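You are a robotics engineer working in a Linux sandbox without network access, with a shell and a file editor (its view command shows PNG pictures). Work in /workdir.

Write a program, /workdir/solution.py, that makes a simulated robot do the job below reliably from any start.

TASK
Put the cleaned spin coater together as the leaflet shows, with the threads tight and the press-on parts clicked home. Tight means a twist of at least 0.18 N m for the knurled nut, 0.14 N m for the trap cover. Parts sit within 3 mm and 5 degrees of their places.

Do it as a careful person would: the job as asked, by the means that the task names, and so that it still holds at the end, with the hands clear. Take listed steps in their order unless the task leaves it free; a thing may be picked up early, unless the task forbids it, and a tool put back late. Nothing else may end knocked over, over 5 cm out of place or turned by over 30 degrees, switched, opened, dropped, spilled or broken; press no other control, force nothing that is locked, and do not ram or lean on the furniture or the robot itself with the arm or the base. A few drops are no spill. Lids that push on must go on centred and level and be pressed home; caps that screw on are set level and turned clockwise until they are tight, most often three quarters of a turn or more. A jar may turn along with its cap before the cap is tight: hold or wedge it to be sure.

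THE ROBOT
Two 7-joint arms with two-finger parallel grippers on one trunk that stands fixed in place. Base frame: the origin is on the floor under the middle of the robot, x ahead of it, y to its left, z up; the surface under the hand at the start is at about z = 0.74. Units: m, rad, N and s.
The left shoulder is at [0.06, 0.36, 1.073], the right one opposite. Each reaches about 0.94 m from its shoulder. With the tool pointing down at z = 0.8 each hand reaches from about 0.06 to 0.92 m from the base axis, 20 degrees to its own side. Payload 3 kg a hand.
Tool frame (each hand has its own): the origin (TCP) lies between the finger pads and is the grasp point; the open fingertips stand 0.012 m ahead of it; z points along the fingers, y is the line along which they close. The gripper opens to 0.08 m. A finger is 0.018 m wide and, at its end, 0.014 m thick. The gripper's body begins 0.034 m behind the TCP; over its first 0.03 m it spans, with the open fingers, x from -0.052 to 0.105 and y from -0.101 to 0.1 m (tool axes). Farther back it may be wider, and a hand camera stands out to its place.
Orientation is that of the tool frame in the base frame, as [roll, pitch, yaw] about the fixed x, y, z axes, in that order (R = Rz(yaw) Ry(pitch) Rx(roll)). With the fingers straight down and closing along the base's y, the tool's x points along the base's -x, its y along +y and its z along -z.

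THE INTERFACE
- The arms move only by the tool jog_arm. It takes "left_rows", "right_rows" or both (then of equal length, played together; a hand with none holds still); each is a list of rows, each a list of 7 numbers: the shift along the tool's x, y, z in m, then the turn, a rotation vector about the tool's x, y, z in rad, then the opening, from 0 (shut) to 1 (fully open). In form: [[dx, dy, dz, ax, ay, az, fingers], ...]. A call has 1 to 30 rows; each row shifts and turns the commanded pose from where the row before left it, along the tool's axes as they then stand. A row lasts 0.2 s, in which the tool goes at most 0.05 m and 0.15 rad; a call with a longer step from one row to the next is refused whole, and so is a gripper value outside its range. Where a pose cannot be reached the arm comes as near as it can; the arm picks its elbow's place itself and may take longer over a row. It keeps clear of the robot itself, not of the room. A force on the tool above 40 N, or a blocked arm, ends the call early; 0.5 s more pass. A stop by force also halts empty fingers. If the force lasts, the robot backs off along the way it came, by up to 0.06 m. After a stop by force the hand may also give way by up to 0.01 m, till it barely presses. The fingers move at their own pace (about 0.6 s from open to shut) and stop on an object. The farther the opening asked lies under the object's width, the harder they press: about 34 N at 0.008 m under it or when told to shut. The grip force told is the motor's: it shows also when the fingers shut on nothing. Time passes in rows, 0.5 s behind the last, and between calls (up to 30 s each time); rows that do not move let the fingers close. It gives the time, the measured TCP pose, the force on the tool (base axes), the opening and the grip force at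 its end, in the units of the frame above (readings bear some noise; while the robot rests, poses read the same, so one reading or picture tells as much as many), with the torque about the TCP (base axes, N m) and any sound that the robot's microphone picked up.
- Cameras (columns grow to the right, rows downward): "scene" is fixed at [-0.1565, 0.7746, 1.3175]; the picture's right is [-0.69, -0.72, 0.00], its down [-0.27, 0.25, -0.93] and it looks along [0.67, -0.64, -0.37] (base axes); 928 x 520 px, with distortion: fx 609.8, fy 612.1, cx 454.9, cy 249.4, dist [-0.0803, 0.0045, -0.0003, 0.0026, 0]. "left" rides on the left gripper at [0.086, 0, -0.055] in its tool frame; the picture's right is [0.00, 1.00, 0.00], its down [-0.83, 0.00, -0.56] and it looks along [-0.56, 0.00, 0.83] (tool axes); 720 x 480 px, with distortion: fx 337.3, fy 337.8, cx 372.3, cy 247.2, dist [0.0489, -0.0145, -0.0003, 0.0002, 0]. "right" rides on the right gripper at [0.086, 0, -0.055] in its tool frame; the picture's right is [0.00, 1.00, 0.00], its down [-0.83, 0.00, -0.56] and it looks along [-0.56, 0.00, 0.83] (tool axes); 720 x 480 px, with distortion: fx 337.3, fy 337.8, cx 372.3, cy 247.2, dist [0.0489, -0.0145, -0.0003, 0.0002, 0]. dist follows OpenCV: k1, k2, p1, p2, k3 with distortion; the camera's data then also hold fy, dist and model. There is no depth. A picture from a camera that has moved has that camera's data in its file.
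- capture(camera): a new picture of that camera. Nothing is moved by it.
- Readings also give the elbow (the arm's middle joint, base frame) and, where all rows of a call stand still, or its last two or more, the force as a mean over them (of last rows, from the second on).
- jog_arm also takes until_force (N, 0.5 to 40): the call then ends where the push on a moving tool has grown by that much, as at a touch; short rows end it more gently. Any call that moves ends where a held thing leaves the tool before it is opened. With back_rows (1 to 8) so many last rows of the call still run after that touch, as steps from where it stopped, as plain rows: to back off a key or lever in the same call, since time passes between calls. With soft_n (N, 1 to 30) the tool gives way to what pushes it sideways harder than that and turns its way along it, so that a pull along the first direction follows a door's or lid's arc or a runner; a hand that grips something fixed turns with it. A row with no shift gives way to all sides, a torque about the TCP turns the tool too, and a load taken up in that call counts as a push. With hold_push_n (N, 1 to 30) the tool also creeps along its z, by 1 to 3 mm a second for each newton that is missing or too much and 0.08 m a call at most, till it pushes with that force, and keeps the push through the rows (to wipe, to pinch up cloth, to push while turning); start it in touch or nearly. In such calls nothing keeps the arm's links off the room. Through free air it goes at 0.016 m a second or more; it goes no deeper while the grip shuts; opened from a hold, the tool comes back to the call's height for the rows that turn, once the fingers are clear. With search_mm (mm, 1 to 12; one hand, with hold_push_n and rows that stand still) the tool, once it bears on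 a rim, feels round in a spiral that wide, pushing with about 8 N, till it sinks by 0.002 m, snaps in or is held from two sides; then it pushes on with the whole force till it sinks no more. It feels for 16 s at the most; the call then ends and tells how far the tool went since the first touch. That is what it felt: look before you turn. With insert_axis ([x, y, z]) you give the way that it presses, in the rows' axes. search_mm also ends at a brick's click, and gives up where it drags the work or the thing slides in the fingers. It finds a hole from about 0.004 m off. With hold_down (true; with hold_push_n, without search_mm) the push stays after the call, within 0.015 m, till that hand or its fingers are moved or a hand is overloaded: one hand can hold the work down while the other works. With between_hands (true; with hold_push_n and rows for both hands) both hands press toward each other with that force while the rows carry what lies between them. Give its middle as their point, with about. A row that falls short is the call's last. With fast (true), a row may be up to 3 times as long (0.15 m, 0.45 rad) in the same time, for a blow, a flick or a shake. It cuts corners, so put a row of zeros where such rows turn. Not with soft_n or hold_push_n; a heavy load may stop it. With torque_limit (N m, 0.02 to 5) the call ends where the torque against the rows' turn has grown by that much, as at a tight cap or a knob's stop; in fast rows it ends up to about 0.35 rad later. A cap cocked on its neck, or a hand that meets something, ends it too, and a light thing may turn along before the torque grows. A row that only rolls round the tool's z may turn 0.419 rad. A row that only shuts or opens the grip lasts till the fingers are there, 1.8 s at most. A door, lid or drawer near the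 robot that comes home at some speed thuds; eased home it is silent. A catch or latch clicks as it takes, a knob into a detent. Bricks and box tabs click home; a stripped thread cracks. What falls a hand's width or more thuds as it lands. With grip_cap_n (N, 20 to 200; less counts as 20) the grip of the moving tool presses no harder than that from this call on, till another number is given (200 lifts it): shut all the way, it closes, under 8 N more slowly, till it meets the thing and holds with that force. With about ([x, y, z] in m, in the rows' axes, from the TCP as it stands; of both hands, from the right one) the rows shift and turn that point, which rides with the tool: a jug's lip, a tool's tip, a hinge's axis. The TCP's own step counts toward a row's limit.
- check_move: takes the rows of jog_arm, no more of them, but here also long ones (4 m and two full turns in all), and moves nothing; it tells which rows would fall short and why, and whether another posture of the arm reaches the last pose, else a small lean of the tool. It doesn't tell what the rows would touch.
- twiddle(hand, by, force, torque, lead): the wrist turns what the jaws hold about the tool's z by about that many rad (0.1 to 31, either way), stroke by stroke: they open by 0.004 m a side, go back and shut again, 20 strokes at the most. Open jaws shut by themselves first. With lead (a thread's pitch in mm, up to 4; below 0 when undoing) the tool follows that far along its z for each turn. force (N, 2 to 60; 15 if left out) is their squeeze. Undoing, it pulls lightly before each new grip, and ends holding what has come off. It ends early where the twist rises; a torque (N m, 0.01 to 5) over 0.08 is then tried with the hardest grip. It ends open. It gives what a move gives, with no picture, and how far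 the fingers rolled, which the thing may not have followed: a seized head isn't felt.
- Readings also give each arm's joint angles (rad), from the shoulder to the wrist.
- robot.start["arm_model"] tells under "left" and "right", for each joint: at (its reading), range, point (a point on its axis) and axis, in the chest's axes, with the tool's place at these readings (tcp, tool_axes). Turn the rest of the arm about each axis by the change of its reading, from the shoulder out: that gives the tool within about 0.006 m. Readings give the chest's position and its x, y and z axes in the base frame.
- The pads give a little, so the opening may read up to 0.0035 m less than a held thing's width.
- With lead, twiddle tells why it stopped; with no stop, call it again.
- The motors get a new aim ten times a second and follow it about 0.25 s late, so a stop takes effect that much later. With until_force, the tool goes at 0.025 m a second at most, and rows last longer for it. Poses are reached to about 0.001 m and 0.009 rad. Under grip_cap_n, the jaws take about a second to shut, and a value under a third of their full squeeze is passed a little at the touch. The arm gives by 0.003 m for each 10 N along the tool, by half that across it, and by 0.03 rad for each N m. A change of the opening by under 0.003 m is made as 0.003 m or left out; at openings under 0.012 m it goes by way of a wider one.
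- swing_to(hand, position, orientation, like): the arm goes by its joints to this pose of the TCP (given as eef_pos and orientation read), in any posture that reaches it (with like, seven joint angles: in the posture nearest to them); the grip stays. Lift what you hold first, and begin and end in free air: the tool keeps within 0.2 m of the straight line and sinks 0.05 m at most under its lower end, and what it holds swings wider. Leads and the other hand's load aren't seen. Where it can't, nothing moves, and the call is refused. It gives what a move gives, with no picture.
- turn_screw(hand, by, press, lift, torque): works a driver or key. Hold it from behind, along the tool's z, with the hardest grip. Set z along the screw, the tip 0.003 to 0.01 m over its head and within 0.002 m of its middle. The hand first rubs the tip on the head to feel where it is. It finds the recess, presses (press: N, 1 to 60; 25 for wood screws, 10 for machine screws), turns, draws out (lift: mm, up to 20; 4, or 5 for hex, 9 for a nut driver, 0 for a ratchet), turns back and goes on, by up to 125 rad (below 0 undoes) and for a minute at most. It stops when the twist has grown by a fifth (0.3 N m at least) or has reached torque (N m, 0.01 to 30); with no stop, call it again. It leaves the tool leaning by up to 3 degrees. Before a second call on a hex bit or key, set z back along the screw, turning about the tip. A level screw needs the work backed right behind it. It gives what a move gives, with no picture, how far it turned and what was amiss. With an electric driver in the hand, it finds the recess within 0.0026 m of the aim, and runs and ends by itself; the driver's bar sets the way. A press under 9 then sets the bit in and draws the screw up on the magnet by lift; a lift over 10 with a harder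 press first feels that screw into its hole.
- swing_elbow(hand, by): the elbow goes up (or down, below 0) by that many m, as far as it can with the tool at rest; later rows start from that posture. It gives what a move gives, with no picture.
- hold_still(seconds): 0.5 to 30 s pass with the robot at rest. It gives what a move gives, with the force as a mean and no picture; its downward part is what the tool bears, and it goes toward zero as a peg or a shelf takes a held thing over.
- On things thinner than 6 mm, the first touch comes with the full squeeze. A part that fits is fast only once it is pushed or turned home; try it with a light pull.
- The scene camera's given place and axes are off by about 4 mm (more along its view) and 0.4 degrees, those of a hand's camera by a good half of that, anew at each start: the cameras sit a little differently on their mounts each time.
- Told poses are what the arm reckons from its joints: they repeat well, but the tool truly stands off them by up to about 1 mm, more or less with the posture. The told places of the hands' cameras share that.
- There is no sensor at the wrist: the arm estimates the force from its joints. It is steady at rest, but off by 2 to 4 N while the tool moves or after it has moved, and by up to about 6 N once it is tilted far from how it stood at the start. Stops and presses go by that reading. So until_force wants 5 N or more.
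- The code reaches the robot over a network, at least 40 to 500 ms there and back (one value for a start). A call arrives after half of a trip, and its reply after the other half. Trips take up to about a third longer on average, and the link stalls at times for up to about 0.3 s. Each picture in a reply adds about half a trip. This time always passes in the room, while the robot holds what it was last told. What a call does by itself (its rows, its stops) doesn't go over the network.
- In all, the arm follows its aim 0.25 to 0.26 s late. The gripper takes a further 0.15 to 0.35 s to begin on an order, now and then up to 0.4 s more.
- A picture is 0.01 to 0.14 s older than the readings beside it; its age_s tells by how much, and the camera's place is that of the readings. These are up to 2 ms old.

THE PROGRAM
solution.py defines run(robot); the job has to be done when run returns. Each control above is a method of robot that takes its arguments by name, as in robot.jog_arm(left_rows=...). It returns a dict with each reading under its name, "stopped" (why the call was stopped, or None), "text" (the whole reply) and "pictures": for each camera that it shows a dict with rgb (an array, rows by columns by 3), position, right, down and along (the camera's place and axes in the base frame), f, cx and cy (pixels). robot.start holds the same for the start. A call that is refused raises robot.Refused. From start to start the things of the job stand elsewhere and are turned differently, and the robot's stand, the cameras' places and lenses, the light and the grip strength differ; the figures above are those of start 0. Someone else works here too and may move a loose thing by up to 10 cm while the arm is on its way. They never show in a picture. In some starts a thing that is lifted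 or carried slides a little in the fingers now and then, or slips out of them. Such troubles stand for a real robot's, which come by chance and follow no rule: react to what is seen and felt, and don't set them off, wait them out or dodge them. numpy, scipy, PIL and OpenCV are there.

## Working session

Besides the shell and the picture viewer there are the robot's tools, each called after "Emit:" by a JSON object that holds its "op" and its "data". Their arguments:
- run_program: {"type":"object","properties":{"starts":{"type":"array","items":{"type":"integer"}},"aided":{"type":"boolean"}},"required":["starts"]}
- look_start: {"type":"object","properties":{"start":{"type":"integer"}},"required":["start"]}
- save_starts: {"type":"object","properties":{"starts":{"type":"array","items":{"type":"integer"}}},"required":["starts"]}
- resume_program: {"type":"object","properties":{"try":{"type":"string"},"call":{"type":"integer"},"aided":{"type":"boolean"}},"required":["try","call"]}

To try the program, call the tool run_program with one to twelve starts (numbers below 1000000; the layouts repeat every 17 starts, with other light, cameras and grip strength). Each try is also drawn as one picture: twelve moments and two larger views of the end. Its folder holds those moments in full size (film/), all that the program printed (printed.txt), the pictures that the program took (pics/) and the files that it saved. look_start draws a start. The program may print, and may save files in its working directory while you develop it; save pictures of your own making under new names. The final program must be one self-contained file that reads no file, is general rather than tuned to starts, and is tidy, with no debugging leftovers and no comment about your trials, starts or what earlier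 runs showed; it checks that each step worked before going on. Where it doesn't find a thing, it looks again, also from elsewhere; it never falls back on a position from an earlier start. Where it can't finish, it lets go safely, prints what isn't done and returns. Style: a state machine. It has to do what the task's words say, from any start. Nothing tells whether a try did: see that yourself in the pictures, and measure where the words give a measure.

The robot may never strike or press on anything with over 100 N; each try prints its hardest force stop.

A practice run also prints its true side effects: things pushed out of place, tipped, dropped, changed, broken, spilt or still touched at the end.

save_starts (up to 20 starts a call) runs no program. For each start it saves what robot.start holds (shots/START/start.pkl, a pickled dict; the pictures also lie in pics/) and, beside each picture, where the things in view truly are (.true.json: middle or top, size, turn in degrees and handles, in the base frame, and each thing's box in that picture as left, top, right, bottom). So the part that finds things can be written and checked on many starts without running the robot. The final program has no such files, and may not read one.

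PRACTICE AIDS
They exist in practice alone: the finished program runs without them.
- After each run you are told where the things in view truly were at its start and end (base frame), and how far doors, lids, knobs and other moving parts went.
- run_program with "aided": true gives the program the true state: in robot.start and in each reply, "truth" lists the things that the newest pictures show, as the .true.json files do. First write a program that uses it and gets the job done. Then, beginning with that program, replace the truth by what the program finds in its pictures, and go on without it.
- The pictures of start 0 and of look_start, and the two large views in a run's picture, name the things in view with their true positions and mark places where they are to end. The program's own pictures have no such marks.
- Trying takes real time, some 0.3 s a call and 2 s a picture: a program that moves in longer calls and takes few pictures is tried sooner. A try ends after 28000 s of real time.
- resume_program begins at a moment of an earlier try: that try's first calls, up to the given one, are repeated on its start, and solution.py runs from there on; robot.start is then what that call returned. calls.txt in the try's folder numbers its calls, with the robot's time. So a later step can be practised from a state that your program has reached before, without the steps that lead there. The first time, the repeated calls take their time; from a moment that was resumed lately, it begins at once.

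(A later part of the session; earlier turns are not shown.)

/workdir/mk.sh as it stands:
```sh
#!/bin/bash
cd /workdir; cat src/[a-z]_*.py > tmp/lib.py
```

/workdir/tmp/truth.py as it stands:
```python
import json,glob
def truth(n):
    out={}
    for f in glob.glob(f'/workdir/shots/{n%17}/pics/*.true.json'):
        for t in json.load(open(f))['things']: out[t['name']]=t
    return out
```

```bash
cd /workdir; cat src/h_*.py; cat devsrc/log.py
```

```text
# --------------------------------------------------------------------------------------
# The job, as a state machine
# --------------------------------------------------------------------------------------

STATIONS = [(0.34, 0.58), (0.53, 0.58), (0.72, 0.58), (0.74, 0.34), (0.72, 0.10),
            (0.53, 0.10), (0.53, 0.34), (0.34, 0.10), (0.34, 0.34)]
STATION_SHIFTS = [(0, 0), (0.04, -0.06), (-0.03, 0.06)]
TABLE_TOP = (0.1, -0.9), (1.15, 0.95)
MOST_SETBACKS = 6
SEEN = 0.38   # the support from which on a thing counts as seen


class State(Enum):
    SURVEY = auto()      # picture the table and find the base
    CALIBRATE = auto()   # learn how the cameras sit on the hands
    FIND = auto()        # find the parts that are still loose
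    CHOOSE = auto()      # plan the leaflet's next step
    APPROACH = auto()    # look at the part from near
    GRASP = auto()
    CARRY = auto()       # bring it over its place and look at both
    INSERT = auto()
    RELEASE = auto()
    INSPECT = auto()
    SCREW = auto()
    RECOVER = auto()
    FINISH = auto()
    DONE = auto()


class Job:
    """Each state is a method that does one step, checks it and returns the next state."""

    def __init__(self, robot):
        self.robot = robot
        self.arms = [Arm(robot, "left"), Arm(robot, "right")]
        self.bench = Bench()
        self.planner = Planner(self.bench, self.arms)
        self.steps = list(PARTS.values())   # what is still to be done, in the leaflet's order
        self.part = self.steps[0]           # the part in hand, or about to be
        self.awkward = set()                # parts that will be hard to get at by their turn
        self.setbacks = Counter()
        self.failed = None                  # the state in which the last setback came
        self.surveys = 0
        self.calibrated = False
        self.views = []
        self.arm = self.arms[1]             # the arm at work; the other one is parked
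        self.plan = None
        self.hold = None                    # the part's pose in the tool, while it is held
        self.clarity = 0.0                  # how well a picture bore that out
        self.way = None
        self.unscrewed = 0.0                # rad that a threaded part is still to be turned

    @property
    def held(self):
        return Body(self.part.solids, self.arm.pose @ self.hold)

    @property
    def foot(self):
        """The height of the held part's foot over the table, in mm."""
        return (self.held.pose[2, 3] - self.bench.base.pose[2, 3]) / MM

    def run(self):
        state = State.SURVEY
        while state is not State.DONE:
            try:
                state = getattr(self, state.name.lower())()
            except (Setback, self.robot.Refused) as setback:
                hopeless, self.failed = self.note(setback) > MOST_SETBACKS + 2, state
                state = State.DONE if state is State.FINISH else State.FINISH if hopeless else State.RECOVER
        left = ", ".join(part.name for part in self.steps)
        print(f"Not done: {left}." if left else "The spin coater is put together.")

    def note(self, setback):
        """Reports a setback; tells how many the present step has had."""
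        print(f"{self.part.name}: {setback}")
        self.setbacks[self.part.name] += 1
        return self.setbacks[self.part.name]

    # ---- Knowing the table

    def survey(self):
        shift = STATION_SHIFTS[self.surveys % len(STATION_SHIFTS)]
        self.surveys += 1
        self.views = []
        for arm in sorted(self.arms, key=lambda arm: arm is self.arm):
            self.park(self.take_turn(arm))
            for x, y in np.add(STATIONS, shift):
                self.planner.travel(arm, frame((x, arm.side * y, HIGH), DOWN))
                self.views.append(arm.look())
        if self.bench.base is None or self.refit_base(self.views) < SEEN:
            base = find_base(self.views, Sweep(self.views, *TABLE_TOP))
            if base is None:
                raise Setback("the base was not found")
            self.bench.base = base
        return State.FIND if self.calibrated else State.CALIBRATE

    def calibrate(self):
        bench = self.bench
        far = {arm: [view for view in self.views if view.arm is arm] for arm in self.arms}
        for arm in self.arms:
            bench.base, _ = calibrate(arm, far[arm], bench.base)
        bench.surroundings = find_surroundings(self.views, Sweep(self.views, *TABLE_TOP), bench.base)
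        for arm in self.arms[::-1]:
            self.take_turn(arm)
            near = []
            for pose, posture in self.planner.lookouts(arm, carry(bench.base.pose, np.array([*POST, 255]) * MM)):
                self.planner.travel(arm, pose, posture)
                near.append(arm.look())
            bench.base, share = calibrate(arm, far[arm] + near, bench.base)
            if share < SEEN:
                raise Setback("the base does not show where it was found")
        self.calibrated = True
        return State.FIND

    def find(self):
        bench, sweep = self.bench, Sweep(self.views, *TABLE_TOP)
        bench.surroundings = find_surroundings(self.views, sweep, bench.base)
        last, bench.loose = bench.loose, {}
        for name, body in last.items():
            body, share, _ = examine(self.views, body, bench.obstacles())
            if share > 0.35 and name != self.part.name:
                bench.loose[name] = body
        for name in last.keys() - bench.loose.keys():
            near = Sweep(self.views, last[name].centre[:2] - 0.16, last[name].centre[:2] + 0.15)
            bench.loose |= find_parts(self.views, near, [PARTS[name]], bench)
        wanted = [part for part in self.steps if part.name not in bench.mounted | bench.loose]
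        if not last or self.setbacks[self.part.name] > 2:
            bench.loose |= find_parts(self.views, sweep, wanted, bench)
        self.awkward = self.planner.awkward(self.steps)
        return State.CHOOSE

    def refit_base(self, views, hiding=()):
        """Fits the base with all that is on it to the views; tells how well they bear it out."""
        self.bench.base.pose[2, 3] = TABLE
        bodies = self.bench.assembly()
        pivot = frame(self.bench.goal(self.part)[:3, 3])
        motion, share = settle(views, bodies, hiding, freedom(2, 2, 0.5, yaw=0.5), freedom(3, 3), pivot)
        if share > SEEN:
            self.bench.base = self.bench.base.moved(motion)
        return share

    def refit(self, body, views, others, span=0.0, rise=0.0):
        """The body, which stands on something level, fitted to the views, and its support."""
        turning = lies(body) or isinstance(body.solids[0], Block)
        motion, share = settle(views, [body], others, freedom(2, 2, rise, yaw=2 * turning),
                               freedom(span, span, yaw=3 * turning) if span else None)
        return body.moved(motion), share

    # ---- Fetching a part

    def choose(self):
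        if not self.steps or self.setbacks[self.part.name] >= MOST_SETBACKS and self.part in self.steps:
            return State.FINISH
        for self.part in self.steps[1:]:
            if self.part in self.awkward and self.planner.pick_room(self.part) > COMFORTABLE:
                self.plan = self.planner.relay(self.part, self.arm)
                if self.plan:
                    return State.APPROACH
        self.part = self.steps[0]
        if self.part.name in self.bench.mounted:
            return State.SCREW
        if self.part.name not in self.bench.loose:
            raise Setback("it was not found")
        self.plan = self.planner.direct(self.part, self.arm) or self.planner.relay(self.part, self.arm)
        if self.plan is None:
            raise Setback("there is no way to take it")
        return State.APPROACH

    def approach(self):
        name, pick = self.part.name, self.plan.pick
        arm = self.take_turn(self.plan.arm)
        arm.ask_opening(self.plan.width + SLACK)
        self.planner.travel(arm, pick.poses[-1], pick.posture)
        self.views = [arm.look()]
        expected = self.bench.loose[name]
        body, share = self.refit(expected, self.views, self.bench.obstacles(name), span=8)
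        if share < SEEN:
            raise Setback("it is not where it was seen")
        self.bench.loose[name] = body
        if np.linalg.norm(body.centre - expected.centre) > 5 * MM:
            return State.CHOOSE
        pick.poses = body.pose @ inverse(expected.pose) @ pick.poses
        return State.GRASP

    def grasp(self):
        arm, name, tool = self.arm, self.part.name, self.plan.pick.poses[0]
        others = self.bench.obstacles(name)
        arm.move(back(tool, 0.03), step=0.02)
        arm.feel((tool - arm.pose)[:3, 3])
        if np.linalg.norm((tool - arm.pose)[:3, 3]) > 3.5 * MM:
            raise Setback("something is in the fingers' way")
        self.views.append(arm.look())
        body, share = self.refit(self.bench.loose[name], self.views, others, rise=0.7)
        if min(share, support(sights_of(self.views[-1:], [body], others))) < SEEN - 0.1:
            raise Setback("it does not lie between the fingers")
        self.bench.loose[name] = body
        arm.shut()
        if not arm.grips(self.plan.width):
            raise Setback("the fingers did not close on it")
        body, self.clarity = self.refit(body, [arm.look()], others, span=2)
        self.hold = inverse(arm.pose) @ (squared(body.pose) if lies(body) else body.pose)
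        arm.move(shifted(arm.pose, 0.06 * UP), step=0.02)
        return State.CARRY

    def carry(self):
        arm, part, bench = self.arm, self.part, self.bench
        if not arm.grips(self.plan.width):
            raise Setback("it has slipped out")
        self.way = self.planner.placing(arm, part, self.hold, self.plan.width, self.plan.target)
        if self.way is None:
            raise Setback("there is no way to put it in as it is held")
        self.planner.travel(arm, self.way.poses[-1], self.way.posture,
                            Body(part.solids, self.hold).skin, part.name)
        view = arm.look()
        if self.has_slid(view):
            return State.CARRY
        if self.plan.target.final:
            if self.refit_base([view], [self.held]) < SEEN:
                raise Setback("the base does not show where it was")
            if part.host:
                host, share = self.refit(bench.on_base(part.host), [view],
                                         [self.held, *bench.assembly(part.host)], span=2)
                if share > SEEN:
                    bench.mounted[part.host] = inverse(bench.base.pose) @ host.pose
        return State.INSERT

    def has_slid(self, view):
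        """Whether the part lies otherwise in the fingers than before; if so, measures it anew."""
        motion, share = settle([view], [self.held], [], freedom(y=1, z=1), pivot=view.tool)
        drift = np.linalg.norm(self.held.moved(motion).centre - self.held.centre)
        if drift < 0.8 * MM and share > 0.6 * self.clarity:
            return False
        motion, self.clarity = settle([view], [self.held], [], freedom(1, 0.5, 2, pitch=2),
                                      freedom(x=3, z=10, pitch=12), view.tool)
        self.hold = inverse(view.tool) @ motion @ view.tool @ self.hold
        return True

    # ---- Putting it in its place

    def insert(self):
        arm, part, target = self.arm, self.part, self.plan.target
        goal = self.way.poses[0] @ self.hold
        if target.final:
            home = self.bench.goal(part)
            goal = upright(*home[:3, 3], heading(home if part.offsets else goal))
        tool = goal @ inverse(self.hold)
        arm.move(self.way.poses[1], shifted(tool, (target.depth + 0.025) * UP), step=0.02)
        for height in (0.012, 0.004):
            arm.move(shifted(arm.pose, (goal - self.held.pose)[:3, 3] + (target.depth + height) * UP))
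        if not target.final:
            arm.feel(-0.016 * UP)
            return State.RELEASE
        arm.heard = ""
        for attempt in range(4):
            if attempt > (self.foot < part.mouth - 15):
                arm.search(10)
            arm.feel((part.rests - 7 - self.foot) * MM * UP, 14 if attempt else 8, step=2.5 * MM)
            if not arm.grips(self.plan.width):
                raise Setback("it has slipped out")
            if self.foot < part.rests + 1.7 and (not part.clicks or self.press_home()):
                aside = (self.bench.base.pose @ part.home - self.held.pose)[:3, 3] * (1, 1, 0)
                if part.host and np.linalg.norm(aside) > 1.2 * MM:
                    arm.feel(aside, step=MM)
                return State.RELEASE
        raise Setback("it does not go in")

    def press_home(self):
        """Presses, and then harder, till the part is heard to click."""
        for force in (22, 29):
            if "snap" not in self.arm.heard:
                self.arm.feel((self.part.seat - 12 - self.foot) * MM * UP, force, step=1.2 * MM)
        return "snap" in self.arm.heard and self.foot < self.part.seat + 2

    def release(self):
        arm = self.arm
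        self.bench.loose[self.part.name] = self.held
        self.hold = None
        arm.open(self.plan.width + RELEASE)
        arm.move(back(arm.pose, 0.045), step=0.02)
        return State.INSPECT

    def inspect(self):
        arm, part, bench = self.arm, self.part, self.bench
        left = bench.loose[part.name]
        if not self.plan.target.final:
            bench.loose[part.name] = left.moved(frame((TABLE - left.skin[:, 2].min()) * UP))
            self.awkward.discard(part)
            return State.CHOOSE
        height = TABLE + (part.rests if part.pitch else part.seat) * MM
        left, views = Body(part.solids, upright(*left.pose[:2, 3], height, heading(left.pose))), []
        for lookout in [None, *self.planner.lookouts(arm, left.centre + 0.11 * UP)[:3]]:
            if lookout:
                self.planner.travel(arm, *lookout)
            views.append(arm.look())
            self.refit_base(views, [left])
            body, share = self.refit(left, views[-2:], bench.assembly(), span=5 if lookout else 3)
            off = np.linalg.norm((body.pose - bench.base.pose @ part.home)[:2, 3])
            if share > SEEN and off < 3 * MM:
                break
        if share < SEEN:
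            raise Setback("it does not show in its place")
        if off > 3 * MM and not part.clicks and self.setbacks[part.name] < 2:
            self.note("it sits off its place")
            bench.loose[part.name] = body
            return State.CHOOSE
        del bench.loose[part.name]
        bench.mounted[part.name] = inverse(bench.base.pose) @ body.pose
        if part.pitch:
            self.unscrewed = 2 * np.pi * (part.rests - part.seat) / part.pitch
        else:
            self.steps.pop(0)
        return State.CHOOSE

    def screw(self):
        part, bench = self.part, self.bench
        offers = [(*strokes, arm) for arm in self.arms
                  if (strokes := self.planner.strokes(arm, part, bench.goal(part)))]
        if not offers:
            raise Setback("there is no room to turn it")
        first, posture, longest, arm = max(offers, key=lambda offer: offer[2] + 0.5 * (offer[3] is self.arm))
        self.take_turn(arm).ask_opening(part.width * MM + SLACK)
        self.planner.travel(arm, back(first, STANDOFF), posture)
        if self.refit_base([arm.look()]) < SEEN:
            raise Setback("the base does not show where it was")
        self.unscrewed = max(self.unscrewed, 0)
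        first[:3, 3] = bench.goal(part)[:3, 3] + part.grips[0] * MM * UP
        stops = 0
        while stops < (2 if self.unscrewed < 1 else 4):
            if self.unscrewed < -8:
                raise Setback("it does not get tight")
            stops = stops + 1 if self.stroke(first, longest) else stops * (self.unscrewed < 0)
        if self.unscrewed > 5:
            raise Setback("it binds before it is down")
        arm.move(back(arm.pose, 0.045), step=0.02)
        bench.mounted[part.name][2, 3] = part.home[2, 3]
        self.steps.pop(0)
        return State.CHOOSE

    def stroke(self, first, longest):
        """Takes the threaded part anew and turns it on, slowly near the end; tells whether it stopped.

        The twist asked for is well over the one needed, for its reading is rough. It is
        lowered where the count of turns shows that the fingers slip.
        """
        arm, part = self.arm, self.part
        tool = shifted(first, max(self.unscrewed, 0) / (2 * np.pi) * part.pitch * MM * UP)
        if arm.pose[2, 3] > tool[2, 3] + 0.01:
            arm.move(back(tool, 0.03), step=0.02)
            arm.feel((tool - arm.pose)[:3, 3])
        arm.move(tool)
        arm.shut()
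        if not arm.grips(part.width * MM):
            raise Setback("the fingers did not close on it")
        angle, pace = (self.unscrewed - 2, 0.4) if self.unscrewed > 3 else (max(self.unscrewed, 0) + 0.7, 0.06)
        limit = float(np.interp(self.unscrewed, (-5, -2), (part.tight + 0.08, 0.4)))
        stopped, turned = arm.roll(min(angle, longest, 30 * pace), pace, torque_limit=limit)
        self.unscrewed -= turned
        arm.open(part.width * MM + SLACK)
        arm.roll(-max(turned, 0.01))
        return bool(stopped)

    # ---- Setbacks, and the end

    def recover(self):
        arm, failures = self.arm, self.setbacks[self.part.name]
        if self.hold is not None and arm.grips(self.plan.width):
            if self.plan.target.final and failures % 3 == 0:
                spot = self.bench.loose[self.part.name].pose
                self.plan.target = Target([spot @ spin for spin in spins_of(self.part)])
            if self.failed is State.INSERT:
                arm.nudge(shifted(arm.pose, max(self.part.mouth + 30 - self.foot, 10) * MM * UP))
            return State.CARRY
        self.let_go()
        if failures >= MOST_SETBACKS:
            return State.FINISH
        return State.INSPECT if self.failed is State.RELEASE else State.SURVEY

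    def finish(self):
        if self.hold is not None:
            self.arm.feel((TABLE - 5 * MM - self.held.skin[:, 2].min()) * UP)
            self.let_go()
        self.park(self.arm)
        return State.DONE

    def let_go(self):
        """Opens the fingers and draws them out from among things."""
        arm, self.hold = self.arm, None
        if arm.asked == 0:
            arm.open(arm.opening + SLACK)
        if arm.pose[2, 3] < HIGH - 0.04:
            arm.nudge(back(arm.pose, 0.04))

    def take_turn(self, arm):
        """Makes this the arm at work, with the other one out of its way."""
        if arm is not self.arm:
            self.park(self.arm)
            self.arm = arm
        return arm

    def park(self, arm):
        if np.abs(arm.pose - park_pose(arm.side)).max() > 0.02:
            self.planner.travel(arm, park_pose(arm.side))
        arm.open(FULL_OPENING)


def run(robot):
    Job(robot).run()


# ================= DEV ONLY =================
import time as _time, pickle as _pickle, traceback as _tb, sys as _sys, copy as _copy
np.set_printoptions(suppress=True, precision=1, linewidth=200)
_J = {}
def _L(*a):
    with open('log.txt', 'a') as f: print(*a, file=f)
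def _clock():
    return max(a.reading.get('clock', 0) for a in _J['j'].arms)
_settle = settle
def settle(views, bodies, others, spreads, spans=None, pivot=None):
    m, s = _settle(views, bodies, others, spreads, spans, pivot)
    who = _sys._getframe(1).f_code.co_name
    if who != 'examine':
        p = frame(bodies[0].centre) if pivot is None else pivot
        d = inverse(p) @ m @ p
        n = sum(len(x.points) for x in sights_of(views, [b.moved(m) for b in bodies], others))
        _L('    fit', who, 'd', d[:3, 3] * 1e3, 'deg', np.degrees(turn_vector(d[:3, :3])), 'sup %.2f n %d' % (s, n))
    return m, s
_play = Arm.play
def _p(self, rows, **o):
    r = _play(self, rows, **o); j = _J['j']; _J['calls'] = _J.get('calls', 0) + (len(rows) + 29) // 30
    if o or r or self.reading.get('heard'):
        extra = ''
        if j.hold is not None and j.bench.base is not None:
            extra = 'foot %.1f off %s' % (j.foot, ((j.held.pose - j.bench.goal(j.part))[:2, 3] * 1e3))
        _L('    play', {k: v for k, v in o.items() if k != 'insert_axis'}, len(rows), extra, 'F', self.told('ft_force'), 'Mz %.2f' % self.told('torque')[2],
           'op %.1f' % (self.opening * 1e3), self.reading.get('heard') or '', (r or '')[:90].replace('stopped in ', '').replace('the force on the tool changed by as much as was asked', 'TOUCH'), '%.1f' % j.unscrewed if 'torque_limit' in o else '')
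    return r
Arm.play = _p
_check = Arm.check
def _c(self, stopped, goal):
    e = np.linalg.norm((self.pose - goal)[:3, 3]); a = np.linalg.norm(turn_vector(self.pose[:3, :3].T @ goal[:3, :3]))
    if e > .003 or a > .02: _L('    MOVE ERR %.1f mm %.0f mrad' % (e * 1e3, a * 1e3), _sys._getframe(1).f_code.co_name, self.told('joint angles'), self.reading['text'][:400].replace('\n', ' ') if e > .008 else '')
    _check(self, stopped, goal)
Arm.check = _c
_swing = Arm.swing
def _sw(self, goal, posture, halvings=3):
    t = _clock(); q = self.told('joint angles'); _J['calls'] = _J.get('calls', 0) + 1
    try: _swing(self, goal, posture, halvings)
    finally:
        d = np.abs(self.told('joint angles') - posture).max()
        if d > .3 or halvings < 3 or self.reading.get('heard'): _L('    swing', halvings, 'dt %.1f dq %.1f off %.2f' % (_clock() - t, np.abs(q - posture).max(), d), q, self.told('joint angles'), posture, self.reading.get('heard') or '')
Arm.swing = _sw
_nt = Job.note
def _n2(self, s):
    _L('  !!NOTE', self.part.name if self.steps else '', _J['state'], s); return _nt(self, s)
Job.note = _n2
_look = Arm.look
def _lk(self):
    v = _look(self); j = _J['j']; _J['pics'] = _J.get('pics', 0) + 1; _J['calls'] = _J.get('calls', 0) + 1
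    _J.setdefault('meta', []).append(dict(n=_J['pics'], state=_J['state'], part=j.part.name if j.steps else None, tool=self.pose, opening=self.opening, hand=self.hand, mount=self.mount.copy(),
        hold=j.hold, base=j.bench.base and j.bench.base.pose, mounted=_copy.deepcopy(j.bench.mounted), loose={k: b.pose for k, b in j.bench.loose.items()}, truth=self.reading.get('truth'), surr=[({id(LEAFLET): 'L', id(STAND): 'S', id(LINER_BOX): 'B'}[id(b.solids)], b.pose) for b in j.bench.surroundings]))
    tr = self.reading.get('truth')
    if tr and j.steps and _J['state'] not in ('survey', 'calibrate'):
        tr = tr['things'] if isinstance(tr, dict) else tr
        t = [x for x in tr if x['name'] == {'lid': 'coater lid'}.get(j.part.name, j.part.name)]
        if t and j.hold is not None:
            sk = j.held; c = carry(sk.pose, (lambda q: (q.min(0) + q.max(0)) / 2)(Body(sk.solids, np.eye(4)).skin))
            _L('    truth-held', (np.array(t[0]['centre']) - c) * 1e3, 'tilt', t[0].get('tilt'))
    return v
Arm.look = _lk
def _wrap(name):
    f = getattr(Job, name)
    def g(self):
        _J['j'] = self; _J['state'] = name; t = _time.time()
        _L('%s %s t=%.0f call=%d pic=%d' % (name.upper(), self.part.name if self.steps else '', _clock(), _J.get('calls', 0), _J.get('pics', 0)))
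        try: r = f(self)
        except (Setback, self.robot.Refused) as e: raise
        except Exception: _L(_tb.format_exc()); _pickle.dump(_J.get('meta'), open('meta.pkl', 'wb')); raise
        if name == 'choose' and r is State.APPROACH:
            p = self.plan; _L('    plan', p.arm.hand, 'tilt %.0f' % np.degrees(np.arcsin(p.pick.poses[0][2, 0])), 'room %.1f' % (p.pick.room * 1e3), self.part.name, 'final', p.target.final, 'q', p.pick.posture, 'cpu %.0f' % (_time.time() - t))
        if name == 'grasp': _L('    hold', self.hold[:3, 3] * 1e3, 'op %.1f' % (self.arm.opening * 1e3), 'gf', self.arm.told('gripper_force'))
        if name == 'carry': _L('    room %.1f' % (self.way.room * 1e3), 'q', self.arm.told('joint angles'), 'planned', self.way.posture)
        if name == 'inspect' and self.bench.mounted:
            k = list(self.bench.mounted)[-1]; _L('    mounted', k, (self.bench.mounted[k] - PARTS[k].home)[:3, 3] * 1e3, '%.1f' % np.degrees(heading(self.bench.mounted[k])) if PARTS[k].offsets else '')
        if name == 'calibrate':
            for a in self.arms: _L('    mount', a.hand, a.mount[:3, 3] * 1e3, turn_vector(a.mount[:3, :3]) * 1e3)
        if name == 'find':
            import resource; _L('    rss', resource.getrusage(0).ru_maxrss // 1024, 'cpu %.0f' % _time.process_time())
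            _L('    missing', [p.name for p in self.steps if p.name not in self.bench.loose], 'awkward', [p.name for p in self.awkward], len(self.bench.surroundings), 'base', self.bench.base.pose[:3, 3] * 1e3, '%.1f' % np.degrees(heading(self.bench.base.pose)))
        if name in ('finish', 'recover', 'choose'): _pickle.dump(_J.get('meta'), open('meta.pkl', 'wb'))
        return r
    setattr(Job, name, g)
for _s in State:
    if _s is not State.DONE: _wrap(_s.name.lower())
```

```bash
cd /workdir; cat tmp/s1.py; cat tmp/p1.py; cat tmp/rp.py; cat tmp/ed.py; cat devsrc/x1.py | head -50; cat tmp/lg.sh
```

```text
from rp import *
import sys
short=lambda k:k.split()[-1][:4]+k[0]*('chuck' in k)
def mess(run,k=None):
    M=load(run); k=k or len(M); mt={m['hand']:m['mount'] for m in M[:k]}
    vs=[view(m,mt[m['hand']]) for m in M[k-18:k]]; b=bench(M[k-1]); last,b.loose=b.loose,{}
    for name,body in last.items():
        body,share,_=examine(vs,body,b.obstacles())
        if share>.45: b.loose[name]=body
        elif share>.25: print('   (',name,round(share,2),')')
    return vs,b,{k:v for k,v in last.items() if k not in b.loose}
if __name__=='__main__':
  for run in sys.argv[1:]:
    vs,b,lost=mess(run); print(run); sw=Sweep(vs,b.obstacles())
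    for name,old in lost.items():
        part=PARTS[name]; t=time.time(); spots=sw.strays(part.size,old.centre,5)
        r=sorted(((*find_resting(vs,part,s,b.obstacles(),6+part.size/MM/8),s,i) for i,s in enumerate(spots)),key=lambda x:-x[1])
        def more(x):
            seen=showing(vs,x.skin,b.obstacles(),4); return '%.2f %s'%(support(sights_of(seen,[x],b.obstacles())),np.median([v.tint(x) for v in seen],axis=0)-part.tint)
        print(short(name),old.centre[:2],'|',' | '.join('#%d %s t%d %.2f (%s)'%(i,x.centre[:2],np.degrees(angle_between(x.pose[:3,2],UP)),m,more(x)) for x,m,s,i in r[:2] if x).replace('  ',' '),flush=True)
from dev import *
import sys
class R: pass
def setup(n):
    r=R(); r.start=pickle.load(open(f'shots/{n}/start.pkl','rb')); j=Job(r)
    Bp,O,F=pickle.load(open('tmp/layouts.pkl','rb'))[n]; b=j.bench
    b.base=Body(HOUSING+FIXTURES,Bp); b.surroundings=[Body({'L':LEAFLET,'S':STAND,'B':LINER_BOX}[k],p) for k,p in O]; b.loose={k:Body(PARTS[k].solids,p) for k,p in F.items()}
    if n==4: b.loose['syringe filter'].pose[2,3]+=.004
    setup.job=j
    return b,j.arms,j.planner
short=lambda k:k.split()[-1][:4]+k[0]*('chuck' in k)
def simulate(j):
    b,pl,arms=j.bench,j.planner,j.arms; t=time.time()
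    j.awkward=pl.awkward(j.steps); out=['AWK%s'%[(short(p.name),round(float(pl.pick_room(p))*1e3,1)) for p in j.awkward]]
    while j.steps:
        t1=time.time()
        try: st=j.choose()
        except Setback: st=None
        part=j.part; k=part.name; s=short(k); t1=time.time()-t1; p=j.plan
        if st is None: out.append(s+':NONE'+'<%.0fs>'%t1)
        else:
            j.arm=p.arm; tool=p.pick.poses[0]; pose=b.loose[k].pose; pose=squared(pose) if lies(b.loose[k]) else pose
            hold=inverse(tool)@pose; w=pl.placing(p.arm,part,hold,p.width,p.target); tl=round(np.degrees(np.arcsin(tool[2,0])))
            x='%s%s'%(p.arm.hand[0].upper(),('%+d'%tl if tl else '')+('w' if p.width<.005 else ''))
            low=min(p.pick.room,w.room if w else 0)<.0045
            if low: x+='(%.0f,%.0f)'%(p.pick.room*1e3,w.room*1e3 if w else -1)
            if part.pitch: x+=str([round(float(q[2]),1) if q else 0 for q in (pl.strokes(a,part,b.goal(part)) for a in arms)])
            if 'resist' in k and w: x+='u%d'%np.degrees(np.arctan2(w.poses[0][2,0],-w.poses[0][2,2]))
            if t1>8: x+='<%.0fs>'%t1
            if len(x)>4 or abs(tl)>25: out.append(s+':'+x)
            if not p.target.final:
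                b.loose[k]=Body(part.solids,w.poses[0]@hold); out.append(s+'->%s'%b.loose[k].centre[:2]); j.awkward.discard(part); continue
        del b.loose[k]; b.mounted[k]=part.home; j.steps.pop(0)
    return '%.0fs '%(time.time()-t)+' '.join(out)
if __name__=='__main__':
  for n in (map(int,sys.argv[1:]) if sys.argv[1:] else sorted(pickle.load(open('tmp/layouts.pkl','rb')))):
    setup(n); print(n,simulate(setup.job),flush=True)
from dev import *
def load(run):
    meta=pickle.load(open(f'runs/{run}/meta.pkl','rb'))
    fs=sorted((f for f in glob.glob(f'runs/{run}/pics/*.png') if not os.path.basename(f).startswith('000')),key=lambda f:int(os.path.basename(f).split('_')[0]))
    for m,f in zip(meta,fs): m['file']=f
    return meta
def view(m,mount=None):
    p=json.load(open(m['file'][:-4]+'.json')); p['rgb']=cv2.imread(m['file'])[:,:,::-1]
    a=FA(); a.mount=m['mount'] if mount is None else mount; a.opening=m['opening']; a.pose=m['tool']; v=View(p,a); v.name=os.path.basename(m['file']); return v
def bench(m):
    return Bench(Body(HOUSING+FIXTURES,m['base']),[Body({'L':LEAFLET,'S':STAND,'B':LINER_BOX}[k],p) for k,p in m.get('surr',[])],{k:Body(PARTS[k].solids,p) for k,p in m['loose'].items()},dict(m['mounted']))
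def dd(motion,pivot):
    d=inverse(pivot)@motion@pivot; return np.r_[d[:3,3]*1e3,np.degrees(turn_vector(d[:3,:3]))].round(1)
import glob
def F(c): return glob.glob(f'/workdir/src/{c}_*.py')[0] if len(c)==1 else c
def sub(c, old, new, n=1):
    p=F(c); s=open(p).read(); assert s.count(old)==n,(p,old,s.count(old)); open(p,'w').write(s.replace(old,new))
def between(c, a, b, new):
    p=F(c); s=open(p).read(); assert s.count(a)==1,(p,a,s.count(a)); i=s.index(a); j=s.index(b,i) if b else len(s); open(p,'w').write(s[:i]+new+s[j:])

def _boot(robot):
    j = Job(robot); st = State.SURVEY
    while st is not State.CHOOSE: st = getattr(j, st.name.lower())()
    _J['state'] = 'survey'
    return j
def _drag(j):
    b, pl = j.bench, j.planner; arm = j.take_turn(j.arms[1])
    bodies, hand = pl.around(arm), hand_points(.046); best = None
    for lean in (0, 8, -8, 15, -15, 25):
        tools = [b.base.pose @ frame(np.array([*SPINDLE, 0]) * MM) @ s @ frame((0, 0, (79.5 + tip_drop(lean)) * MM), tool_axes(0, np.radians(lean))) for s in SPINS]
        ways = [(t, shifted(t, (-.1, .02, 0)), back(t, STANDOFF)) for t in tools]
        w = best_way(arm, ways, lambda way: hand_room(hand, way[0], [back(way[0], .02), back(way[0], .04), way[2]], bodies), [x for x in bodies if x is not b.base])
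        if w and forearm_room(arm, w.posture, bodies) > .005 and (not best or w.merit - abs(lean) * 1e-4 > best[0]): best = (w.merit - abs(lean) * 1e-4, w, lean)
    _, w, lean = best; _L('drag', lean, w.room, w.posture, np.degrees(lean_and_yaw(w.poses[0][:3, :3])[1]))
    arm.ask_opening(.046); pl.travel(arm, w.poses[-1], w.posture); j.refit_base([arm.look()])
    arm.move(back(w.poses[0], .03), step=.02); arm.feel((w.poses[0] - arm.pose)[:3, 3]); arm.shut(); _L('op', arm.opening, arm.told('ft_force'))
    for k in range(6):
        p0 = arm.pose; r = arm.play(arm.rows([shifted(arm.pose, (-.02, .004, 0))], .005), until_force=35)
        _L(k, (arm.pose - p0)[:3, 3] * 1e3, arm.told('ft_force'), arm.told('torque') * 10, arm.opening * 1e3)
        if r: break
        b.base = b.base.moved(frame((arm.pose - p0)[:3, 3] * (1, 1, 0)))
    arm.open(.046); arm.move(back(arm.pose, .05), step=.02); v = arm.look()
    m, s = settle([v], [b.base], [], freedom(2, 2, .5, yaw=2), freedom(6, 6, yaw=8), frame(carry(b.base.pose, np.array([*SPINDLE, 0]) * MM))); b.base = b.base.moved(m)
    _L(b.base.pose[:3, 3] * 1e3, np.degrees(heading(b.base.pose)), s)
    j.park(arm)
def _hands(j):
    L, R = j.arms; pl = j.planner; H = np.array([.45, 0, 1.12])
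    def ax(z, x): z = np.array(z, float); x = np.array(x, float); return np.transpose([x, np.cross(z, x), z])
    for tag, al, ar, gap0 in (('opposite crossed', ax((0, -1, 0), (0, 0, 1)), ax((0, 1, 0), (1, 0, 0)), .02), ('right angle', ax((0, -1, 0), (0, 0, 1)) , ax((1, 0, 0), (0, -1, 0)), .03)):
        poses = frame(H + (0, gap0 / 2, 0), al), frame(H - (0, gap0 / 2, 0), ar)
        if tag == 'right angle':
            rot = turn((0, 0, np.pi / 4)); poses = frame(H + rot @ (0, gap0, 0), rot @ al), frame(H, rot @ ar)
        for a, p in zip(j.arms, poses):
            (q,), (ok,) = a.postures([back(p, .07)]); _L(tag, a.hand, ok, q)
            a.ask_opening(.03)
            try: a.swing(back(p, .07), q)
            except Setback as e: _L('swing', e)
        for d in (.04, .02, .01, 0):
            for a, p in zip(j.arms, poses):
                a.play(a.rows([back(p, d)], .01), until_force=10)
                _L(tag, a.hand, d, (inverse(back(p, d)) @ a.pose)[:3, 3] * 1e3, a.told('joint angles'), a.reading['text'][:160] if np.linalg.norm((inverse(back(p, d)) @ a.pose)[:3, 3]) > .003 else '')
        L.look(); R.look(); j.robot.capture(camera='scene')
        for a, p in zip(j.arms, poses): a.play(a.rows([back(p, .12)], .02))
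    for a in j.arms:
        (q,), _ = a.postures([park_pose(a.side)]); a.swing(park_pose(a.side), q)
def _topple(j):
    b, pl = j.bench, j.planner
    for name in ('small chuck', 'medium chuck', 'large chuck', 'speed knob', 'waste jar', 'bronze element', 'trap cover', 'post sleeve', 'knurled nut', 'syringe filter', 'syringe head', 'vent cap'):
        part = j.part = PARTS[name]; body = b.loose[name]; done = False
#!/bin/bash
# lg.sh RUN pattern [after] [before] : compact log view
sed 's/deg \[[-0. ]*\]//; s/(\(left\|right\) hand)//; s/; the c.*$//; s/until_force/uf/; s/torque_limit/tl/; s/the torque grew by the amount asked/TQ/; s/  */ /g' runs/$1/log.txt | grep --no-group-separator -E -B${4:-0} -A${3:-0} "$2" | cut -c1-${W:-170}
```

```bash
cd /workdir; cat tmp/dev.py; ./mk.sh; sed -i 's/np.median(\[v.tint(x) for v in seen\],axis=0)-part.tint/np.median([v.tint(x) for v in seen],axis=0)/' tmp/s1.py; (time python3 tmp/s1.py 020_start4 021_start36) 2>&1 | tail -30
```

```text
from lib import *
import lib,json,glob,os,time,pickle
from truth import truth
np.set_printoptions(suppress=True,precision=2,linewidth=170)
T=.74
_ax=np.array([[0,1,0],[-.827,0,-.562],[-.562,0,.827]]).T
NOM=frame((.086,0,-.055),Rotation.from_matrix(_ax).as_matrix())
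class FA:
    def __init__(s,x=np.zeros(6)): s.mount=frame(x[:3],turn(x[3:])); s.opening=.08
A9={"left":FA(np.array([-.16,-.3,-3.35,.8,1.2,-4.6])/1000),"right":FA(np.array([-0.76,2.07,-2.22,-3.33,2.04,-0.17])/1000)}
def V(f,arms=A9,op=.08):
    if ':' in f: r,n=f.split(':'); f=[g for g in glob.glob(f'runs/{r}*/pics/{n}_*.png') if 'scene' not in g][0]
    p=json.load(open(f[:-4]+'.json')); p['rgb']=cv2.imread(f)[:,:,::-1]
    a=arms['left' if 'left' in f else 'right']; a.opening=op
    a.pose=frame(p['position'],Rotation.from_matrix(np.transpose([p['right'],p['down'],p['along']])).as_matrix())@inverse(NOM)
    v=View(p,a); v.name=os.path.basename(f); return v
def crop(v,pts,size=300,text='',pad=8,mask=False):
    m=(pts.min(0)+pts.max(0))/2; hw=(pts.max(0)-pts.min(0)).max()/2+pad; S=size/2/hw
    M=np.array([[-S,0,size/2+S*m[0]],[0,-S,size/2+S*m[1]]])
    im=cv2.warpAffine(v.image.values,M,(size,size),flags=cv2.INTER_CUBIC); im=((im/np.percentile(im,99)).clip(0,1)**.6*255).astype('u1')[:,:,::-1].copy()
    for u in pts: 
        x,y=np.round(M@np.r_[u,1]).astype(int); im[max(y-1,0):max(y+1,0),max(x-1,0):max(x+1,0)]=(255,0,0) if im[min(max(y,0),size-1),min(max(x,0),size-1)].sum()>200 else (255,255,0)
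    cv2.putText(im,text,(2,12),0,.45,(0,0,255),1); return im
def sheet(ims,cols,out='tmp/a.png'):
    while len(ims)%cols: ims.append(ims[0]*0)
    cv2.imwrite(out,np.vstack([np.hstack(ims[i:i+cols]) for i in range(0,len(ims),cols)]))
def lying(x,y,yaw): return upright(x,y,T+.011,yaw)@frame(rotation=turn((0,-np.pi/2,0)))@frame((0,0,-.037))
def rimfit(vb,r,h,at=(0,0),reach=1.5,free='rh'):
    """vb: list of (view, body, others). refit one rim (mm)."""
    p=np.array([r,h,*at],float); idx=['rhxy'.index(c) for c in free]
    for it in range(4):
        A=[];b=[];w=[];n=0
        for v,body,oth in vb:
            S=Sight.__new__(Sight); S.view=v
            P0,Tn=circle(r*MM,np.array([*at,h])*MM); sh=v.shows(carry(body.pose,P0),[body,*oth])
            if sh.sum()<4: continue
            rad=np.cross(Tn,UP)[sh]; S.tangents=Tn[sh]; mk=lambda q:(rad*q[0]+np.array([q[2],q[3],q[1]]))*MM
            S.points=mk(p); d=np.linalg.norm(carry(body.pose,S.points[0])-v.eye); f,nn,ww=S.matches(body.pose,max(1.2,round(reach*(1 if it<2 else .6)*MM*337/d*4)/4))
            m=((S.trace(body.pose)[0]-f)*nn).sum(1); J=[]
            for i in idx:
                q=p.copy(); q[i]+=.05; S.points=mk(q); J.append((((S.trace(body.pose)[0]-f)*nn).sum(1)-m)/.05)
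            A.append(np.transpose(J)); b.append(m); w.append(ww)
        if not A: return None
        A=np.vstack(A); b=np.concatenate(b); w0=np.concatenate(w); st=np.zeros(len(idx))
        for _ in range(8):
            W=w0**2/(1+((b+A@st)/.5)**2); st=-np.linalg.solve(A.T*W@A+.3*np.eye(len(idx)),A.T*W@b)
        p[idx]+=st
    res=b+A@st
    return p,len(b),w0.mean(),np.sqrt((res**2*w0).sum()/w0.sum()),(w0*(abs(res)<.5)).mean()
def rimlist(s):
    if not hasattr(s,'section'): return []
    q=(s.rims[0]-s.origin)/MM; return sorted(set(zip(np.hypot(q[:,0],q[:,1]).round(2),q[:,2].round(2))))
def calib(vs,body,others,arm,spreads=(3e-3,3e-3,0,0,0,.02,3e-3,3e-3,4e-3,5e-3,5e-3,5e-3),reaches=(4,2,1.2)):
    for it in range(2):
        S=[Sight(v,body,others) for v in vs]; p=body.pose
        def place(x,s): 
            return s.view.pose@inverse(frame(x[6:9],turn(x[9:])))@inverse(s.view.pose)@nudged(p,x[:6])
        x=fit(S,place,np.array(spreads),reaches); arm.mount=arm.mount@frame(x[6:9],turn(x[9:])); body=Body(body.solids,nudged(p,x[:6]))
    return body,np.r_[arm.mount[:3,3],turn_vector(arm.mount[:3,:3])]*1e3
def survey(run,arms=None):
    arms=arms or {'left':FA(),'right':FA()}
    fs=[f for f in sorted(glob.glob(f'runs/{run}/pics/*.png')) if not os.path.basename(f).startswith('000')]
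    return [V(f,arms) for f in fs[:18]],arms
def near(vs,p,k=5):
    ok=[v for v in vs if v.shows(p[None])[0]]
    return sorted(ok,key=lambda v:np.linalg.norm(v.eye-p))[:k]
S7=(17,18,20,21,23,25,27,29,30,32)
   ( resist syringe 0.4 )
020_start4
chucl [ 0.44 -0.4 ] | #0 [ 0.43 -0.46] t43 0.71 (0.75 [-1.63 0.16]) | #3 [ 0.42 -0.36] t43 0.12 (0.23 [-0.14 0.02])
cap [ 0.38 -0.2 ] | #1 [ 0.4 -0.25] t158 0.80 (0.83 [0.36 0.01]) | #3 [ 0.59 -0.15] t158 0.52 (0.53 [ 0.43 -0.03])
jar [0.68 0.38] | #0 [0.67 0.38] t90 0.47 (0.57 [0.01 0.2 ]) | #3 [0.45 0.23] t179 0.25 (0.26 [-0.33 0.35])
cove [0.75 0.01] | #0 [0.77 0.03] t90 0.55 (0.56 [ 0.34 -0.02]) | #4 [ 0.79 -0.09] t90 0.28 (0.32 [-0.16 0.01])
chucm [0.38 0.14] | #0 [0.4 0.15] t179 0.61 (0.63 [-1.73 0.13]) | #3 [ 0.47 -0.13] t179 0.33 (0.49 [-0.07 0.28])
head [ 0.51 -0.21] | #4 [ 0.44 -0.16] t146 0.45 (0.46 [-0.6  0.08]) | #3 [ 0.4 -0.24] t146 0.24 (0.64 [0.39 0.02])
nut [ 0.46 -0.12] | #1 [ 0.59 -0.15] t0 0.57 (0.59 [ 0.49 -0.04]) | #0 [ 0.48 -0.13] t179 0.49 (0.63 [0.1 0.26])
knob [0.38 0.26] | #1 [0.45 0.23] t90 0.57 (0.59 [-0.55 1.04]) | #2 [0.4 0.15] t0 0.05 (0.46 [-1.86 0.14])
chucs [ 0.38 -0.3 ] | #2 [ 0.43 -0.37] t90 0.62 (0.64 [-1.44 0.11]) | #3 [ 0.43 -0.15] t90 0.28 (0.29 [-0.66 0.06])
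elem [ 0.68 -0.32] | #0 [ 0.71 -0.31] t90 0.47 (0.47 [-0.25 0.35]) | #4 [ 0.47 -0.14] t0 0.31 (0.42 [0.1 0.22])
filt [ 0.58 -0.14] | #1 [ 0.59 -0.15] t179 0.70 (0.72 [ 0.49 -0.04]) | #3 [ 0.4 -0.24] t128 0.43 (0.43 [0.37 0.02])
syri [ 0.56 -0.34] | #0 [ 0.56 -0.34] t90 0.42 (0.42 [-0.47 0.58]) | #1 [ 0.43 -0.46] t55 -0.06 (0.34 [-1.55 0.14])
   ( resist syringe 0.42 )
021_start36
chucl [ 0.37 -0.25] | #1 [ 0.4 -0.27] t90 0.57 (0.58 [-1.99 0.07]) | #4 [ 0.69 -0.33] t43 0.21 (0.22 [-1.08 0.08])
chucm [ 0.68 -0.41] | #1 [ 0.69 -0.33] t179 0.58 (0.59 [-1.74 0.12]) | #2 [ 0.68 -0.33] t0 0.30 (0.31 [-1.28 0.12])
slee [ 0.66 -0.23] | #0 [ 0.69 -0.25] t90 0.48 (0.48 [0.41 0.01]) | #4 [ 0.73 -0.18] t90 0.12 (0.13 [-0.01 0.01])
syri [ 0.53 -0.2 ] | #1 [ 0.53 -0.2 ] t90 0.42 (0.42 [-0.5  0.61]) | #0 [ 0.69 -0.25] t90 0.08 (0.48 [ 0.47 -0.01])

real	3m16.994s
user	3m17.090s
sys	0m1.434s
```

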